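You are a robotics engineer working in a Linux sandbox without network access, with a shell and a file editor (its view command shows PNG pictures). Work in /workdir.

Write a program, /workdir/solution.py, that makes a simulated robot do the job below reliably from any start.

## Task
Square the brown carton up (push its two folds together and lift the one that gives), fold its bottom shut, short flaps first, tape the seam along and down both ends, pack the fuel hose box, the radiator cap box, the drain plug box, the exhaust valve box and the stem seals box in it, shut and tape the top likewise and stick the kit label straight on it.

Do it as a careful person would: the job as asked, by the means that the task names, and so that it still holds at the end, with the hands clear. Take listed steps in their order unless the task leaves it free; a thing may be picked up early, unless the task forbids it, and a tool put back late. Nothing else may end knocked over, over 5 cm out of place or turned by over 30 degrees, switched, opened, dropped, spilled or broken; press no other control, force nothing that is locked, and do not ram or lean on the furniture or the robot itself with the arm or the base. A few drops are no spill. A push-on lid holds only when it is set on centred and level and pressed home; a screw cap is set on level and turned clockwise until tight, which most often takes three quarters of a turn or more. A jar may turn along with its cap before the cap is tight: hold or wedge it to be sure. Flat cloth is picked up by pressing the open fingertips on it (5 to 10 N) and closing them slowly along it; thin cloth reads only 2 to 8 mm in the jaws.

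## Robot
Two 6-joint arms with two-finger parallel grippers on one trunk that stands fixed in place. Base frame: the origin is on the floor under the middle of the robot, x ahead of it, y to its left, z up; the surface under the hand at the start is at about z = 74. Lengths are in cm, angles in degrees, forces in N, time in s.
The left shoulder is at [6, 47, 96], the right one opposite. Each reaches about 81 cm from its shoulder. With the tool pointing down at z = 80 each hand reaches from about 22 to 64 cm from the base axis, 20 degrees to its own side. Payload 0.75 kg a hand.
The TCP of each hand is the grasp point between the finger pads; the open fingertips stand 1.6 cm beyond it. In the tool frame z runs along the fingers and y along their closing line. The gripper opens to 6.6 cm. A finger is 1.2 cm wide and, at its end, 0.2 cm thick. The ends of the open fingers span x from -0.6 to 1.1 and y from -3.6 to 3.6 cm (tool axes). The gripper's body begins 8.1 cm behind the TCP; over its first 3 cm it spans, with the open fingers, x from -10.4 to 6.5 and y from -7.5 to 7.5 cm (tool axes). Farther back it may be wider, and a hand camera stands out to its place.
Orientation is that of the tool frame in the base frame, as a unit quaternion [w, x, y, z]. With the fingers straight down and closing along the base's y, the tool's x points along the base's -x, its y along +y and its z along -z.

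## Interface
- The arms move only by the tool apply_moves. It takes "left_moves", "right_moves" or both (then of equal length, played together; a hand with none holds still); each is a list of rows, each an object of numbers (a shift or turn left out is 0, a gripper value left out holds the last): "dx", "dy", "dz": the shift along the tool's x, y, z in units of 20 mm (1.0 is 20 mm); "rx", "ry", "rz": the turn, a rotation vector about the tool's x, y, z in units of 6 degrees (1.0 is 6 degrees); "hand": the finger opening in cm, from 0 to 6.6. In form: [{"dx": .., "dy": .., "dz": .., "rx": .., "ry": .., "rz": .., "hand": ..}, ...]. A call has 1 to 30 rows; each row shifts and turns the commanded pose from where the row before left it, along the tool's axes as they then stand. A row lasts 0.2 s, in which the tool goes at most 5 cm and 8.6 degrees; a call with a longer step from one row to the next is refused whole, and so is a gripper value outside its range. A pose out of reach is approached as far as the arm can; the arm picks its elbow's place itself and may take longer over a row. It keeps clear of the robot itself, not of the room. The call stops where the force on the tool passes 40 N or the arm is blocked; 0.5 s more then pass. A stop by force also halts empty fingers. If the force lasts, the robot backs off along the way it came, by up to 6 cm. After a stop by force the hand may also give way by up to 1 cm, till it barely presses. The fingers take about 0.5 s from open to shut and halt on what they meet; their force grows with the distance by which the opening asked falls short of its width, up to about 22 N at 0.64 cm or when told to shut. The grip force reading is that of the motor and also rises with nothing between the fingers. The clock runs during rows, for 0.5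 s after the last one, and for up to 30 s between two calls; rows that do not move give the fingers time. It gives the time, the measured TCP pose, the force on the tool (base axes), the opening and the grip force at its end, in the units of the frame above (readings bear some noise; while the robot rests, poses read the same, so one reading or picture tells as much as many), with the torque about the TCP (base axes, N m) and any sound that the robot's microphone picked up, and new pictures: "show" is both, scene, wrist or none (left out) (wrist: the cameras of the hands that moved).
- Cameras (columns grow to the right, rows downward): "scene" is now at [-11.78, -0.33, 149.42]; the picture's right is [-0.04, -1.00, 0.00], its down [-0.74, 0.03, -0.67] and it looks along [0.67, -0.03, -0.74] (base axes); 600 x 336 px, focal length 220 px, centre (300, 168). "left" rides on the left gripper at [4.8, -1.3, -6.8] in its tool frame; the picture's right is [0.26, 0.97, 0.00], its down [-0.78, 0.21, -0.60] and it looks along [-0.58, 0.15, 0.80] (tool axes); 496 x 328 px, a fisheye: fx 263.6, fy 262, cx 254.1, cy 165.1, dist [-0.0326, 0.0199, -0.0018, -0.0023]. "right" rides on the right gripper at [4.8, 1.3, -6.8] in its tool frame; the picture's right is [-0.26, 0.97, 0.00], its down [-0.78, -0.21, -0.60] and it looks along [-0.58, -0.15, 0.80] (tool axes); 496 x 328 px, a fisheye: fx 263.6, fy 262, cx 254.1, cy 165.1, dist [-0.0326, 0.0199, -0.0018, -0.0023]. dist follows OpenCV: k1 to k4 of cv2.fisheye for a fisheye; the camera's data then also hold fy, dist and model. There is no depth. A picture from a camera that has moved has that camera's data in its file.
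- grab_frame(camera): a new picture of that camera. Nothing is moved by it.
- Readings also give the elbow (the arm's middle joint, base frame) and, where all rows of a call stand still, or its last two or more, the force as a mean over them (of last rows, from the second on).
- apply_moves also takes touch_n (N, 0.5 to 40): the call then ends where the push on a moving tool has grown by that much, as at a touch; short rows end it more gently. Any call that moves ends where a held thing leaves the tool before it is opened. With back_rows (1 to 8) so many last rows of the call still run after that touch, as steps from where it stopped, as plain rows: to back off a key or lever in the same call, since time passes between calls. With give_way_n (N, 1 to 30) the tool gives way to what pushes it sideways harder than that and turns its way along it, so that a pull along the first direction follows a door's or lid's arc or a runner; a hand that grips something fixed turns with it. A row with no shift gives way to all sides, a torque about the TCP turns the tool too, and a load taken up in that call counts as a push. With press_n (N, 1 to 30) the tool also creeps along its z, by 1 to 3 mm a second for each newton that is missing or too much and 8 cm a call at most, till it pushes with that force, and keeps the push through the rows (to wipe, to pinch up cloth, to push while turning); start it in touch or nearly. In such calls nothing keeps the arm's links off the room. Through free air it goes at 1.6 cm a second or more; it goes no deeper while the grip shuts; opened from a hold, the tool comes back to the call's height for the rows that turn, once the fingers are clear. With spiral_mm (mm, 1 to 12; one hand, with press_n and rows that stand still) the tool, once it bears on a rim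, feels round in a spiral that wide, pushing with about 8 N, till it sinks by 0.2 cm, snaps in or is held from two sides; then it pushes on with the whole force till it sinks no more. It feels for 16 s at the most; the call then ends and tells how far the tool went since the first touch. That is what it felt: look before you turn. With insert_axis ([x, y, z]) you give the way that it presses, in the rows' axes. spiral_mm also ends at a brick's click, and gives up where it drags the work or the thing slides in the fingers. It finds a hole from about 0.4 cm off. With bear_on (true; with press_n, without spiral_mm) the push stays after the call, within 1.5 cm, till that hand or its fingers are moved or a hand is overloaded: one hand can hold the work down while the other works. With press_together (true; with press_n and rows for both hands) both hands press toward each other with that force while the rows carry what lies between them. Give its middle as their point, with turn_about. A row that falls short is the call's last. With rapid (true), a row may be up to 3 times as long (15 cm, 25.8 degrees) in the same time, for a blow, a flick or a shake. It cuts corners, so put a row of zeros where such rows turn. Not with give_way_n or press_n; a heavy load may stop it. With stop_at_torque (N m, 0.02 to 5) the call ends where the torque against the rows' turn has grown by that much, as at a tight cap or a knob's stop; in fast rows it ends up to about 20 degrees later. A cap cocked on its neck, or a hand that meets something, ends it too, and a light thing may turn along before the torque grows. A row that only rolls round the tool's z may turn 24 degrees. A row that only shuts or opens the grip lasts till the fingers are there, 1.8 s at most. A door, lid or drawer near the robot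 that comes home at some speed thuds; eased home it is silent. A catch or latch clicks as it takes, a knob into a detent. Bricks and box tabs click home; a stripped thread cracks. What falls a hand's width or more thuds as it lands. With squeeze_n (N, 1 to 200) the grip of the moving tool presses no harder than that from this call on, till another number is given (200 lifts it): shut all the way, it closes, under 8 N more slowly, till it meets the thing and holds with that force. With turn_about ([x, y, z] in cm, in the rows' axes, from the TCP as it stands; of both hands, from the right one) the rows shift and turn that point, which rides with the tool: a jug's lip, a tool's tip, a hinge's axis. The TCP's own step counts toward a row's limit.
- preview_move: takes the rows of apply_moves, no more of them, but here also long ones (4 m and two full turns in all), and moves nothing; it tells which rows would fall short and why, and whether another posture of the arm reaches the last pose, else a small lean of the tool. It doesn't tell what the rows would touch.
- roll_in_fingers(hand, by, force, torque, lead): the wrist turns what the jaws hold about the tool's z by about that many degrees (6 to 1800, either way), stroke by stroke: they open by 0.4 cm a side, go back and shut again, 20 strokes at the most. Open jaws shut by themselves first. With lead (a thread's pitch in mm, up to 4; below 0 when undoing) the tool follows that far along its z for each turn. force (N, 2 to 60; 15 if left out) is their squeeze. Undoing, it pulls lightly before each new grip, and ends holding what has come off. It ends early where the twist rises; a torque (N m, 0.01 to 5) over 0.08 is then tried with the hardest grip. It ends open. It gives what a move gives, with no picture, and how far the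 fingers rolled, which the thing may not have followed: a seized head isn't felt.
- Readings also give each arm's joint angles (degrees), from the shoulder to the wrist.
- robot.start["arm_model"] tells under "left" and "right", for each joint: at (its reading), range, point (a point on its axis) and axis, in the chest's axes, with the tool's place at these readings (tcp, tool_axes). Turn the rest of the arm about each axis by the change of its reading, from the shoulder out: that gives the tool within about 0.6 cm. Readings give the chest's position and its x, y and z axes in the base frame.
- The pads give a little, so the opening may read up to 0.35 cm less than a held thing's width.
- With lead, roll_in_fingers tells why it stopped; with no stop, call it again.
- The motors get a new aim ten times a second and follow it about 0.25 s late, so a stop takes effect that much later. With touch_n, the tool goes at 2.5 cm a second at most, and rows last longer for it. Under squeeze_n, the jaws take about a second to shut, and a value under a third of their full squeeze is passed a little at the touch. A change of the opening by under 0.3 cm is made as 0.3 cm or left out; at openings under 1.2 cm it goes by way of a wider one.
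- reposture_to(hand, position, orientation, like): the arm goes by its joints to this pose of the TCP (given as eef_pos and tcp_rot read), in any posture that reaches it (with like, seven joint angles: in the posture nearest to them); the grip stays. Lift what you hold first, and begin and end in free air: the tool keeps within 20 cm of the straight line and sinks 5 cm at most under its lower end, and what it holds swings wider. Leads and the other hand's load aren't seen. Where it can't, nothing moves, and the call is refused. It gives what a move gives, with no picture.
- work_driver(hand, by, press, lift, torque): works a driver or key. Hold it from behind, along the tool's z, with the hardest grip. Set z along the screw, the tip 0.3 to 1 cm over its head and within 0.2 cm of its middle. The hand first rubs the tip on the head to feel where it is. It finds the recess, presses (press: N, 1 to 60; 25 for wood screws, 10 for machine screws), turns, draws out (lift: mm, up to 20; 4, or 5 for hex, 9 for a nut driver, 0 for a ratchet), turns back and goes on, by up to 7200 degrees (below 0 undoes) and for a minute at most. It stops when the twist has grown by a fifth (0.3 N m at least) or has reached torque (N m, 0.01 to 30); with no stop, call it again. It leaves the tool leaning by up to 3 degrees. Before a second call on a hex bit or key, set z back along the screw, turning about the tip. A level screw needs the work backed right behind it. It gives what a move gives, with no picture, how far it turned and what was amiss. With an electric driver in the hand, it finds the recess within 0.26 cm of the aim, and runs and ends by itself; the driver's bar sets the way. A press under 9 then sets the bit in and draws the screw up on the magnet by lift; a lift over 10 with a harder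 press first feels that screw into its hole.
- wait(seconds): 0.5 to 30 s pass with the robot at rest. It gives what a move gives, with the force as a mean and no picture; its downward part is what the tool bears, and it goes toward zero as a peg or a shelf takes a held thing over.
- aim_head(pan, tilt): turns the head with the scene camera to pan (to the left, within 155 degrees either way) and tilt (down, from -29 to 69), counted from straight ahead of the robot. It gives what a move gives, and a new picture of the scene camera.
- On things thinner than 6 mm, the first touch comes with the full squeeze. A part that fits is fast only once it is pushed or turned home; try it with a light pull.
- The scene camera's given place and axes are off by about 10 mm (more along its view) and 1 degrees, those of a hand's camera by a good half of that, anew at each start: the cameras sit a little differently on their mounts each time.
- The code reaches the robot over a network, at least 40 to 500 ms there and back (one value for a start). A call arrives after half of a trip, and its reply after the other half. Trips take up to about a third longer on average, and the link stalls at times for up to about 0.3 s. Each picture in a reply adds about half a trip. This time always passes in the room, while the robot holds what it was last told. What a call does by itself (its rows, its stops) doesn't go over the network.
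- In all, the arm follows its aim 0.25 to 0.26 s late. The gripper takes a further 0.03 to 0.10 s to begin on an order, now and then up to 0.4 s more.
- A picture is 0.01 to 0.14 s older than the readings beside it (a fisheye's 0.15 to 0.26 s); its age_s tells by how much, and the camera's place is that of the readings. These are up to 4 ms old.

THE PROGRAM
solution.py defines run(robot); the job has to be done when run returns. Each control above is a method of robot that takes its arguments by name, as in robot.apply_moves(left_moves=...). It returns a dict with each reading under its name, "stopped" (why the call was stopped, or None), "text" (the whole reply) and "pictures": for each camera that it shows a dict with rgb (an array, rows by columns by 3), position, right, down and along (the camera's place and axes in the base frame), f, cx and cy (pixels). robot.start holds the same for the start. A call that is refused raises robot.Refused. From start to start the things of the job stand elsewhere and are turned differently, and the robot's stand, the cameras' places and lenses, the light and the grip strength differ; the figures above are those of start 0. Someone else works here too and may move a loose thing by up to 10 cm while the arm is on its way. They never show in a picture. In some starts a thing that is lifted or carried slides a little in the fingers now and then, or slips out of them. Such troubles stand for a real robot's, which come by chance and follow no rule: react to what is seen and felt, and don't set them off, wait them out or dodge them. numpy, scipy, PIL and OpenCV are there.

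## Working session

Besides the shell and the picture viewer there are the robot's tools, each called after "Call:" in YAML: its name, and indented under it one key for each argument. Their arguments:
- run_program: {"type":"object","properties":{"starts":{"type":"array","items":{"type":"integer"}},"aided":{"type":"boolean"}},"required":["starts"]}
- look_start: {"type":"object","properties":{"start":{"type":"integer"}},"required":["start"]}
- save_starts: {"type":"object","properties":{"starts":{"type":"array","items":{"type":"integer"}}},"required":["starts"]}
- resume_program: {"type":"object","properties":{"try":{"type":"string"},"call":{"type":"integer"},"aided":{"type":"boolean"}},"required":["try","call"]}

Start 0 reads:
clock: 0.0
left_eef_pos: [33.51, 25.06, 102.72]
left_tcp_rot: [-0.004, 0.0, 1.0, 0.004]
left_force: [-0.2, -0.3, -0.5]
left_torque: [-0.01, -0.01, 0.0]
left_gripper_width: 6.6
left_grasp_force: 0.1
left_joint angles: [38.6, -0.7, 0.0, 97.1, 0.0, 84.2, 38.5]
left_elbow: [10.39, 43.51, 126.1]
right_eef_pos: [34.49, -7.77, 97.49]
right_tcp_rot: [-0.004, -0.001, 1.0, -0.006]
right_force: [-0.4, -0.6, -0.2]
right_torque: [0.01, 0.0, -0.01]
right_gripper_width: 6.6
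right_grasp_force: 0.1
right_joint angles: [54.0, 26.9, 0.0, 68.1, 0.0, 85.8, 53.9]
right_elbow: [17.1, -31.72, 120.1]
chest position: [-0.0, -0.01, 96.01]
chest axes: [[1.0, -0.0002, 0.0], [0.0002, 1.0, 0.0], [0.0, 0.0, 1.0]]
head pan, tilt: [-2.1, 47.6]
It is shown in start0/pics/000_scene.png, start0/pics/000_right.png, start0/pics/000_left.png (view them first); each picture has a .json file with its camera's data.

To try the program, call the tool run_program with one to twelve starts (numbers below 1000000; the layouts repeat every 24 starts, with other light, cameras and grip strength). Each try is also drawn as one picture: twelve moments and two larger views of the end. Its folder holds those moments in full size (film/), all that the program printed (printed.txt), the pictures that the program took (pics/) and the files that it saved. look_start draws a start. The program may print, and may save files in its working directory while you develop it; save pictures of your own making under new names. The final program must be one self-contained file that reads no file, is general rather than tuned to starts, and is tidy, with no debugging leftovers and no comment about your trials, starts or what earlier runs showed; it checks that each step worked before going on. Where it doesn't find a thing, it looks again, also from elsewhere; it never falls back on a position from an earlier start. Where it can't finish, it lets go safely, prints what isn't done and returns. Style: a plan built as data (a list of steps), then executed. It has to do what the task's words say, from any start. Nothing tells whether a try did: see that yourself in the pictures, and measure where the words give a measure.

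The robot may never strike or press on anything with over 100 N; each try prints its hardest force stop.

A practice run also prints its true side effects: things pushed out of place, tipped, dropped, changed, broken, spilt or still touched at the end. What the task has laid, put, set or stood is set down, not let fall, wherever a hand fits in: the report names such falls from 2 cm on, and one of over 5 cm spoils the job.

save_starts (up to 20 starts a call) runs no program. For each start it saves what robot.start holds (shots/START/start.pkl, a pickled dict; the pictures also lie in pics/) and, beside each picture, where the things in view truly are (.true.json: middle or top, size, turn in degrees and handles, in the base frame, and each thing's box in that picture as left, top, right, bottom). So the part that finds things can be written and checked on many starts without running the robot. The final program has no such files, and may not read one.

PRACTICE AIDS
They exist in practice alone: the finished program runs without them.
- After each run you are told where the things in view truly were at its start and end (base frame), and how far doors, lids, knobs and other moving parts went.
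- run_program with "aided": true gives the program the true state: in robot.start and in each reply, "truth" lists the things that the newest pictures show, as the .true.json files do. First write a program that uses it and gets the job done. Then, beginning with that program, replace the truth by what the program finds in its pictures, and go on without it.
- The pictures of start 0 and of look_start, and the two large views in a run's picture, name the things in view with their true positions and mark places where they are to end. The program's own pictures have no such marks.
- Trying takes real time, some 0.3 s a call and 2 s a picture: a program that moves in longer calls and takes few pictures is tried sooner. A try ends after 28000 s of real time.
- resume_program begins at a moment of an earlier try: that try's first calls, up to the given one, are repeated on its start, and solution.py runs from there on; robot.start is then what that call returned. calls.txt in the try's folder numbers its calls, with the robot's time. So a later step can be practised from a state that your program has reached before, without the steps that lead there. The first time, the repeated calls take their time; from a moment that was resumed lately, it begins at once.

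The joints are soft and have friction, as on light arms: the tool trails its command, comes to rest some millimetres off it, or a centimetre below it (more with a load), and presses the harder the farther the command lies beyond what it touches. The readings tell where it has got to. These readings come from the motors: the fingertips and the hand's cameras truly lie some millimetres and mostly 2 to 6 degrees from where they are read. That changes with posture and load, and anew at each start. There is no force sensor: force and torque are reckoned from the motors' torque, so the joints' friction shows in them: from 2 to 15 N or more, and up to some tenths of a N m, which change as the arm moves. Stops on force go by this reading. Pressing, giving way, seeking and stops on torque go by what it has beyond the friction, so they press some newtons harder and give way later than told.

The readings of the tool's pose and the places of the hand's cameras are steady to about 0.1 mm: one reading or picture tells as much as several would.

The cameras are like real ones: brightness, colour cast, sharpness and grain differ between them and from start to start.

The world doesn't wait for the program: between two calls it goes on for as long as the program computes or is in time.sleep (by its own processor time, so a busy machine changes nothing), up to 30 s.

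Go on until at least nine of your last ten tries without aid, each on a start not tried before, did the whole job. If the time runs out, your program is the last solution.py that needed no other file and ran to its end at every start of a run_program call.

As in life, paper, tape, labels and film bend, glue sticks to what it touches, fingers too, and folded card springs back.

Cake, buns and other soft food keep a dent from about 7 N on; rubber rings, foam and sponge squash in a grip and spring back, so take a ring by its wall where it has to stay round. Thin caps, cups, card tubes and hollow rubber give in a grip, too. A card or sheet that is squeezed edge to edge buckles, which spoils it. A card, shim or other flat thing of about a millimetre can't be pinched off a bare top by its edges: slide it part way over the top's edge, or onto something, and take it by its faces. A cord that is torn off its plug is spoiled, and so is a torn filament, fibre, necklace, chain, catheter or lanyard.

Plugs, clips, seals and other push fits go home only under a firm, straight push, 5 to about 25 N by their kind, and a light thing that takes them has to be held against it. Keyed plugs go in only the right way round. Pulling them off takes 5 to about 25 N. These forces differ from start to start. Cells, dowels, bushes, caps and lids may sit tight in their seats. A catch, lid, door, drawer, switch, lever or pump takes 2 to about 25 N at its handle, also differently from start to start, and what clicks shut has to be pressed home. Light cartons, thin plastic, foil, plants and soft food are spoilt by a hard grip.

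```bash
cd /workdir; ls -laR . | head -50; cat start0/pics/*.json; nproc; free -g; python3 --version
```

```text
.:
total 16
drwxr-xr-x  4 agent agent 4096 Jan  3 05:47 .
drwxr-xr-x 22 root  root  4096 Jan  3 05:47 ..
drwxr-xr-x  2 agent agent 4096 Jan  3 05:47 pics
drwxr-xr-x  3 agent agent 4096 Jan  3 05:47 start0

./pics:
total 8
drwxr-xr-x 2 agent agent 4096 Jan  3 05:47 .
drwxr-xr-x 4 agent agent 4096 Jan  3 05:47 ..

./start0:
total 12
drwxr-xr-x 3 agent agent 4096 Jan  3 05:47 .
drwxr-xr-x 4 agent agent 4096 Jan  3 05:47 ..
drwxr-xr-x 2 agent agent 4096 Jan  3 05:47 pics

./start0/pics:
total 792
drwxr-xr-x 2 agent agent   4096 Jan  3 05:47 .
drwxr-xr-x 3 agent agent   4096 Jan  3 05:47 ..
-rw-r--r-- 1 agent agent    274 Jan  1  1970 000_left.json
-rw-r--r-- 1 agent agent 265108 Jan  1  1970 000_left.png
-rw-r--r-- 1 agent agent    275 Jan  1  1970 000_right.json
-rw-r--r-- 1 agent agent 219496 Jan  1  1970 000_right.png
-rw-r--r-- 1 agent agent    198 Jan  1  1970 000_scene.json
-rw-r--r-- 1 agent agent 299957 Jan  1  1970 000_scene.png
{"position": [28.79, 23.81, 109.49], "right": [-0.2558, 0.9667, 0.0101], "down": [0.7811, 0.2005, 0.5913], "along": [0.5695, 0.1592, -0.8064], "f": 263.6, "cx": 254.1, "cy": 165.1, "fy": 262.0, "dist": [-0.0326, 0.0199, -0.0018, -0.0023], "model": "fisheye", "age_s": 0.182}{"position": [29.77, -6.32, 104.39], "right": [0.2541, 0.9671, -0.0128], "down": [0.7802, -0.1972, 0.5936], "along": [0.5716, -0.1609, -0.8046], "f": 263.6, "cx": 254.1, "cy": 165.1, "fy": 262.0, "dist": [-0.0326, 0.0199, -0.0018, -0.0023], "model": "fisheye", "age_s": 0.16}{"position": [-11.78, -0.33, 149.42], "right": [-0.0375, -0.9993, 0.0], "down": [-0.7383, 0.0277, -0.6739], "along": [0.6734, -0.0253, -0.7388], "f": 220.3, "cx": 300.0, "cy": 168.0, "age_s":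 0.022}2
               total        used        free      shared  buff/cache   available
Mem:               3           0           3           0           0           3
Swap:              0           0           0
Python 3.13.15
```

View /workdir/start0/pics/000_scene.png

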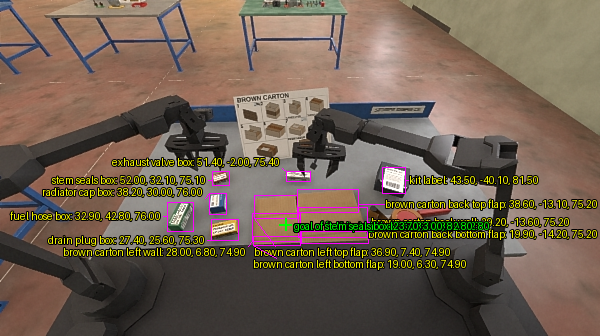

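View /workdir/start0/pics/000_right.png

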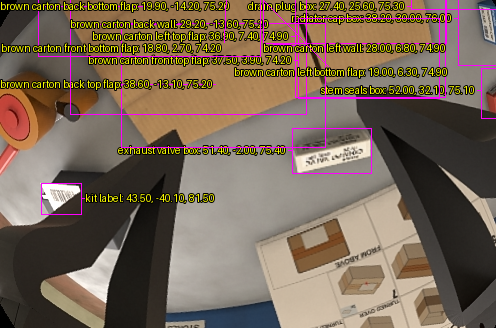

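View /workdir/start0/pics/000_left.png

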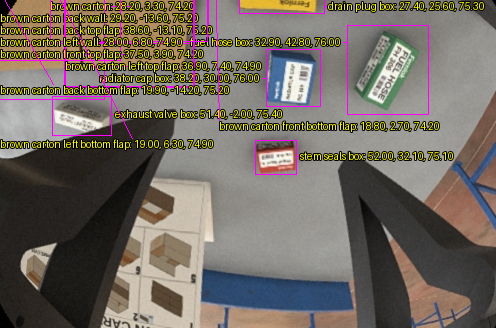

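Call:
save_starts:
  starts: [0,1,2,3,4,5,6,7,8,9,10,11,12,13,14,15,16,17,18,19]

```text
shots/0: start.pkl, pics/000_scene.true.json, pics/000_right.true.json, pics/000_left.true.json
shots/1: start.pkl, pics/000_scene.true.json, pics/000_right.true.json, pics/000_left.true.json
shots/2: start.pkl, pics/000_scene.true.json, pics/000_right.true.json, pics/000_left.true.json
shots/3: start.pkl, pics/000_scene.true.json, pics/000_right.true.json, pics/000_left.true.json
shots/4: start.pkl, pics/000_scene.true.json, pics/000_right.true.json, pics/000_left.true.json
shots/5: start.pkl, pics/000_scene.true.json, pics/000_right.true.json, pics/000_left.true.json
shots/6: start.pkl, pics/000_scene.true.json, pics/000_right.true.json, pics/000_left.true.json
shots/7: start.pkl, pics/000_scene.true.json, pics/000_right.true.json, pics/000_left.true.json
shots/8: start.pkl, pics/000_scene.true.json, pics/000_right.true.json, pics/000_left.true.json
shots/9: start.pkl, pics/000_scene.true.json, pics/000_right.true.json, pics/000_left.true.json
shots/10: start.pkl, pics/000_scene.true.json, pics/000_right.true.json, pics/000_left.true.json
shots/11: start.pkl, pics/000_scene.true.json, pics/000_right.true.json, pics/000_left.true.json
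shots/12: start.pkl, pics/000_scene.true.json, pics/000_right.true.json, pics/000_left.true.json
shots/13: start.pkl, pics/000_scene.true.json, pics/000_right.true.json, pics/000_left.true.json
shots/14: start.pkl, pics/000_scene.true.json, pics/000_right.true.json, pics/000_left.true.json
shots/15: start.pkl, pics/000_scene.true.json, pics/000_right.true.json, pics/000_left.true.json
shots/16: start.pkl, pics/000_scene.true.json, pics/000_right.true.json, pics/000_left.true.json
shots/17: start.pkl, pics/000_scene.true.json, pics/000_right.true.json, pics/000_left.true.json
shots/18: start.pkl, pics/000_scene.true.json, pics/000_right.true.json, pics/000_left.true.json
shots/19: start.pkl, pics/000_scene.true.json, pics/000_right.true.json, pics/000_left.true.json
```

Call:
save_starts:
  starts: [20,21,22,23,24,25,48]

```text
shots/20: start.pkl, pics/000_scene.true.json, pics/000_right.true.json, pics/000_left.true.json
shots/21: start.pkl, pics/000_scene.true.json, pics/000_right.true.json, pics/000_left.true.json
shots/22: start.pkl, pics/000_scene.true.json, pics/000_right.true.json, pics/000_left.true.json
shots/23: start.pkl, pics/000_scene.true.json, pics/000_right.true.json, pics/000_left.true.json
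shots/24: start.pkl, pics/000_scene.true.json, pics/000_right.true.json, pics/000_left.true.json
shots/25: start.pkl, pics/000_scene.true.json, pics/000_right.true.json, pics/000_left.true.json
shots/48: start.pkl, pics/000_scene.true.json, pics/000_right.true.json, pics/000_left.true.json
```

```bash
cd /workdir; python3 -c "
import json,pickle
d=json.load(open('shots/0/pics/000_scene.true.json'))
print(type(d))
if isinstance(d,dict):
  for k,v in d.items():
    if isinstance(v,list):
      for e in v: print(k,e)
    else: print(k,v)
else:
  for e in d: print(e)
s=pickle.load(open('shots/0/start.pkl','rb'))
for k,v in s.items():
    if k=='pictures':
        for c,p in v.items(): print(c,{kk:(vv if kk!='rgb' else vv.shape) for kk,vv in p.items()})
    else: print(k,':',v)
"; ls shots/0/pics; pip list 2>/dev/null
```

```text
<class 'dict'>
time_s 0.0
things {'name': 'brown carton', 'centre': [28.2, 3.3, 74.2], 'size': [24.0, 10.1, 0.4], 'yaw': -86.0, 'tilt': 0, 'foot_top_z': [74.0, 74.3]}
things {'name': 'fuel hose box', 'centre': [32.9, 42.8, 76.0], 'size': [10.0, 4.5, 4.0], 'yaw': -5.0, 'tilt': 0, 'foot_top_z': [74.0, 78.0], 'box': [167, 202, 193, 231]}
things {'name': 'brown carton inside', 'top': [23.7, 3.0, 82.8], 'size': [22.8, 15.8], 'yaw': -86.0}
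things {'name': 'radiator cap box', 'centre': [38.2, 30.0, 76.0], 'size': [6.2, 5.5, 4.0], 'yaw': -171.0, 'tilt': 0, 'foot_top_z': [74.0, 78.0], 'box': [209, 193, 226, 214]}
things {'name': 'drain plug box', 'centre': [27.4, 25.6, 75.3], 'size': [9.0, 4.8, 2.6], 'yaw': -78.0, 'tilt': 0, 'foot_top_z': [74.0, 76.6], 'box': [211, 219, 238, 240]}
things {'name': 'exhaust valve box', 'centre': [51.4, -2.0, 75.4], 'size': [10.5, 2.8, 2.8], 'yaw': -96.0, 'tilt': 0, 'foot_top_z': [74.0, 76.8], 'box': [286, 171, 310, 181]}
things {'name': 'stem seals box', 'centre': [52.0, 32.1, 75.1], 'size': [6.0, 4.5, 2.2], 'yaw': -68.0, 'tilt': 0, 'foot_top_z': [74.0, 76.2], 'box': [212, 171, 229, 185]}
things {'name': 'kit label', 'centre': [43.5, -40.1, 81.5], 'size': [7.6, 11.4, 0.0], 'yaw': -114.0, 'tilt': 0, 'foot_top_z': [81.4, 81.6], 'box': [382, 167, 405, 193]}
things {'name': 'brown carton back top flap', 'centre': [38.6, -13.1, 75.2], 'handles': [[42.1, -12.8, 75.2]], 'moves': 'turns', 'axis': [-0.06, 1.0, 0.0], 'pivot': [34.3, -13.3, 75.2], 'now': 0.0, 'shut_open': [90.0, 0.0], 'box': [297, 189, 358, 212]}
things {'name': 'brown carton back wall', 'centre': [29.2, -13.6, 75.2], 'moves': 'turns', 'axis': [-1.0, -0.06, 0.0], 'pivot': [30.0, -25.6, 75.0], 'now': 178.0, 'shut_open': [90.0, 0.0], 'box': [298, 207, 367, 237]}
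things {'name': 'brown carton front top flap', 'centre': [37.5, 3.9, 74.2], 'handles': [[41.0, 4.1, 74.2]], 'moves': 'turns', 'axis': [0.06, -1.0, 0.0], 'pivot': [33.2, 3.6, 74.2], 'now': 0.0, 'shut_open': [90.0, 0.0]}
things {'name': 'brown carton left top flap', 'centre': [36.9, 7.4, 74.9], 'handles': [[40.4, 7.6, 74.9]], 'moves': 'turns', 'axis': [-0.06, 1.0, -0.03], 'pivot': [32.6, 7.1, 74.9], 'now': 0.0, 'shut_open': [90.0, 0.0], 'box': [254, 195, 297, 218]}
things {'name': 'brown carton left wall', 'centre': [28.0, 6.8, 74.9], 'moves': 'turns', 'axis': [-1.0, -0.06, 0.0], 'pivot': [28.5, -1.7, 75.0], 'now': 2.0, 'shut_open': [90.0, 0.0], 'box': [252, 213, 300, 241]}
things {'name': 'brown carton back bottom flap', 'centre': [19.9, -14.2, 75.2], 'handles': [[16.6, -18.3, 75.2]], 'moves': 'turns', 'axis': [0.06, -1.0, 0.0], 'pivot': [24.2, -13.9, 75.2], 'now': 0.0, 'shut_open': [90.0, 0.0], 'box': [301, 231, 368, 243]}
things {'name': 'brown carton front bottom flap', 'centre': [18.8, 2.7, 74.2], 'handles': [[15.1, 6.4, 74.2]], 'moves': 'turns', 'axis': [-0.06, 1.0, 0.0], 'pivot': [23.1, 3.0, 74.2], 'now': 0.0, 'shut_open': [90.0, 0.0]}
things {'name': 'brown carton left bottom flap', 'centre': [19.0, 6.3, 74.9], 'handles': [[15.7, 3.3, 75.0]], 'moves': 'turns', 'axis': [0.06, -1.0, 0.03], 'pivot': [23.3, 6.5, 74.9], 'now': 0.0, 'shut_open': [90.0, 0.0], 'box': [253, 236, 300, 245]}
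stopped : None
text : clock: 0.0
left_eef_pos: [33.51, 25.06, 102.72]
left_tcp_rot: [-0.004, 0.0, 1.0, 0.004]
left_force: [-0.2, -0.3, -0.5]
left_torque: [-0.01, -0.01, 0.0]
left_gripper_width: 6.6
left_grasp_force: 0.1
left_joint angles: [38.6, -0.7, 0.0, 97.1, 0.0, 84.2, 38.5]
left_elbow: [10.39, 43.51, 126.1]
right_eef_pos: [34.49, -7.77, 97.49]
right_tcp_rot: [-0.004, -0.001, 1.0, -0.006]
right_force: [-0.4, -0.6, -0.2]
right_torque: [0.01, 0.0, -0.01]
right_gripper_width: 6.6
right_grasp_force: 0.1
right_joint angles: [54.0, 26.9, 0.0, 68.1, 0.0, 85.8, 53.9]
right_elbow: [17.1, -31.72, 120.1]
chest position: [-0.0, -0.01, 96.01]
chest axes: [[1.0, -0.0002, 0.0], [0.0002, 1.0, 0.0], [0.0, 0.0, 1.0]]
head pan, tilt: [-2.1, 47.6]
clock : 0.0
left_eef_pos : [33.51, 25.06, 102.72]
left_tcp_rot : [-0.004, 0.0, 1.0, 0.004]
left_force : [-0.2, -0.3, -0.5]
left_torque : [-0.01, -0.01, 0.0]
left_gripper_width : 6.6
left_grasp_force : 0.1
left_joint angles : [38.6, -0.7, 0.0, 97.1, 0.0, 84.2, 38.5]
left_elbow : [10.39, 43.51, 126.1]
right_eef_pos : [34.49, -7.77, 97.49]
right_tcp_rot : [-0.004, -0.001, 1.0, -0.006]
right_force : [-0.4, -0.6, -0.2]
right_torque : [0.01, 0.0, -0.01]
right_gripper_width : 6.6
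right_grasp_force : 0.1
right_joint angles : [54.0, 26.9, 0.0, 68.1, 0.0, 85.8, 53.9]
right_elbow : [17.1, -31.72, 120.1]
chest position : [-0.0, -0.01, 96.01]
chest axes : [[1.0, -0.0002, 0.0], [0.0002, 1.0, 0.0], [0.0, 0.0, 1.0]]
head pan, tilt : [-2.1, 47.6]
scene {'position': array([-11.78,  -0.33, 149.42]), 'right': array([-0.0375, -0.9993,  0.    ]), 'down': array([-0.7383,  0.0277, -0.6739]), 'along': array([ 0.6734, -0.0253, -0.7388]), 'f': 220.3, 'cx': 300.0, 'cy': 168.0, 'age_s': 0.022, 'rgb': (336, 600, 3)}
right {'position': array([ 29.77,  -6.32, 104.39]), 'right': array([ 0.2541,  0.9671, -0.0128]), 'down': array([ 0.7802, -0.1972,  0.5936]), 'along': array([ 0.5716, -0.1609, -0.8046]), 'f': 263.6, 'cx': 254.1, 'cy': 165.1, 'fy': 262.0, 'dist': array([-0.0326,  0.0199, -0.0018, -0.0023]), 'model': 'fisheye', 'age_s': 0.16, 'rgb': (328, 496, 3)}
left {'position': array([ 28.79,  23.81, 109.49]), 'right': array([-0.2558,  0.9667,  0.0101]), 'down': array([0.7811, 0.2005, 0.5913]), 'along': array([ 0.5695,  0.1592, -0.8064]), 'f': 263.6, 'cx': 254.1, 'cy': 165.1, 'fy': 262.0, 'dist': array([-0.0326,  0.0199, -0.0018, -0.0023]), 'model': 'fisheye', 'age_s': 0.182, 'rgb': (328, 496, 3)}
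arm_model : {'left': {'at': [38.59, -0.65, 0.0, 97.12, -0.03, 84.24, 38.53], 'range': [[-175.0, 175.0], [-104.0, 70.0], [0.0, 0.0], [2.0, 178.0], [-175.0, 175.0], [-105.0, 126.0], [-175.0, 175.0]], 'point': [[6.0, 47.0, -4.81], [6.0, 47.0, 0.0], [6.0, 47.0, 0.0], [10.39, 43.5, 30.07], [25.92, 31.1, 27.81], [33.69, 24.91, 26.69], [33.59, 24.99, 16.21]], 'axis': [[0.0, 0.0, -1.0], [0.6237, 0.7817, 0.0], [0.0, 0.0, 0.0], [0.6237, 0.7817, 0.0], [-0.7767, 0.6197, 0.1126], [0.6237, 0.7816, 0.0005], [0.0093, -0.008, 0.9999]], 'slides': [False, False, False, False, False, False, False], 'tcp': [33.51, 25.07, 6.71], 'tool_axes': [[-1.0, 0.0001, 0.0085], [0.0002, 1.0, 0.008], [-0.0085, 0.008, -0.9999]]}, 'right': {'at': [54.03, 26.88, 0.0, 68.12, -0.04, 85.78, 53.89], 'range': [[-175.0, 175.0], [-104.0, 70.0], [0.0, 0.0], [2.0, 178.0], [-175.0, 175.0], [-105.0, 126.0], [-175.0, 175.0]], 'point': [[6.0, -47.0, -4.8], [6.0, -47.0, 0.0], [6.0, -47.0, 0.0], [17.09, -31.72, 24.07], [28.79, -15.6, 22.32], [34.64, -7.54, 21.45], [34.57, -7.66, 10.98]], 'axis': [[0.0, 0.0, 1.0], [-0.8093, 0.5874, 0.0], [0.0, 0.0, 0.0], [-0.8093, 0.5874, 0.0], [0.5852, 0.8062, -0.0872], [-0.8093, 0.5874, -0.0006], [-0.0076, -0.0115, -0.9999]], 'slides': [False, False, False, False, False, False, False], 'tcp': [34.5, -7.77, 1.48], 'tool_axes': [[-1.0, -0.0015, 0.0068], [-0.0016, 0.9999, -0.0115], [-0.0068, -0.0115, -0.9999]]}}
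000_left.json
000_left.png
000_left.true.json
000_right.json
000_right.png
000_right.true.json
000_scene.json
000_scene.png
000_scene.true.json
```

```bash
cd /workdir; mkdir -p v; python3 -c "
from PIL import Image
im=Image.open('shots/0/pics/000_scene.png').crop((130,80,470,300)).resize((1700,1100),Image.LANCZOS); im.save('v/a.png')
"
```

```text
(no output)
```

View /workdir/v/a.png

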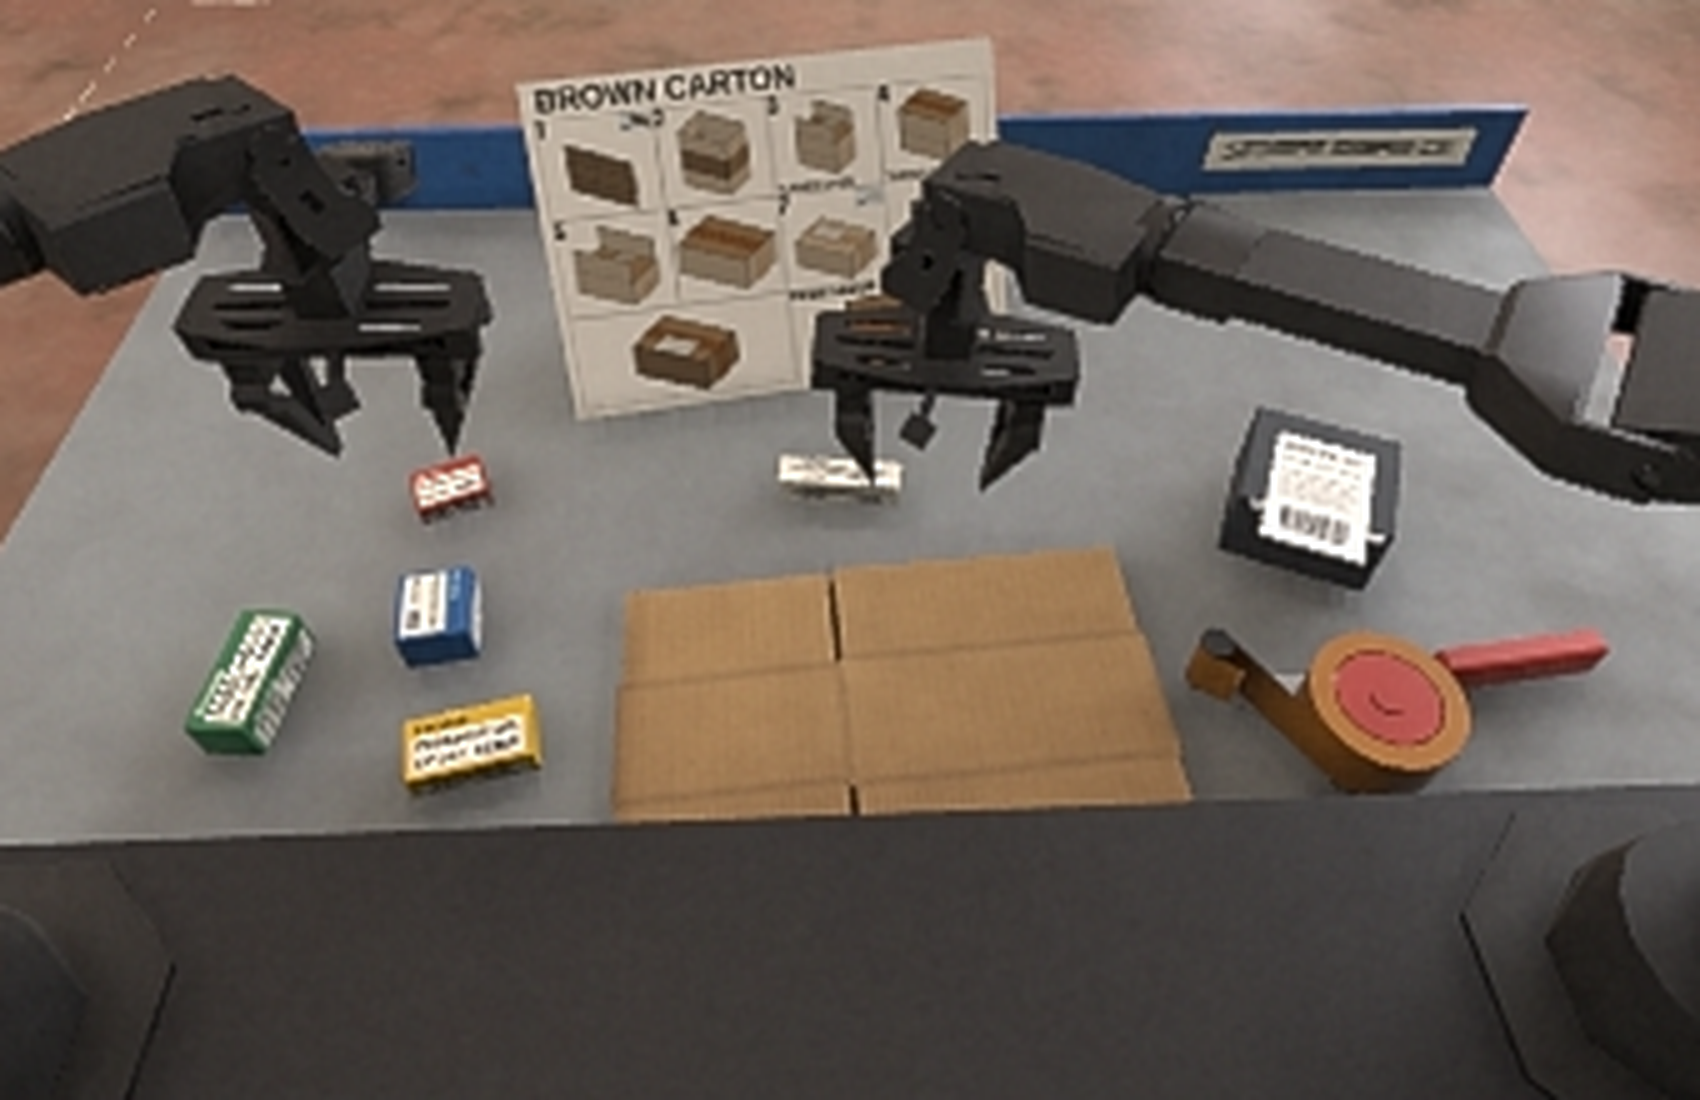

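```bash
cd /workdir; python3 -c "
from PIL import Image
for k in range(2):
  W=Image.new('RGB',(3*600,4*330))
  for i in range(12):
    im=Image.open(f'shots/{i+12*k}/pics/000_scene.png').crop((100,70,500,290)).resize((600,330),Image.LANCZOS)
    W.paste(im,((i%3)*600,(i//3)*330))
  W.save(f'v/m{k}.png')
import json,pickle
for i in list(range(26))+[48]:
  d=json.load(open(f'shots/{i}/pics/000_scene.true.json'))
  s=pickle.load(open(f'shots/{i}/start.pkl','rb'))
  T={t['name']:t for t in d['things']}
  print(i,s['chest position'],T['brown carton']['centre'],T['brown carton']['size'],T['brown carton']['yaw'],T.get('brown carton inside',{}).get('size'),'label',T.get('kit label',{}).get('centre'),T.get('kit label',{}).get('yaw'),T.get('kit label',{}).get('size'))
"

```

```text
0 [-0.0, -0.01, 96.01] [28.2, 3.3, 74.2] [24.0, 10.1, 0.4] -86.0 [22.8, 15.8] label [43.5, -40.1, 81.5] -114.0 [7.6, 11.4, 0.0]Traceback (most recent call last):
  File "<string>", line 14, in <module>
    print(i,s['chest position'],T['brown carton']['centre'],T['brown carton']['size'],T['brown carton']['yaw'],T.get('brown carton inside',{}).get('size'),'label',T.get('kit label',{}).get('centre'),T.get('kit label',{}).get('yaw'),T.get('kit label',{}).get('size'))
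                                ~^^^^^^^^^^^^^^^^
KeyError: 'brown carton'
```

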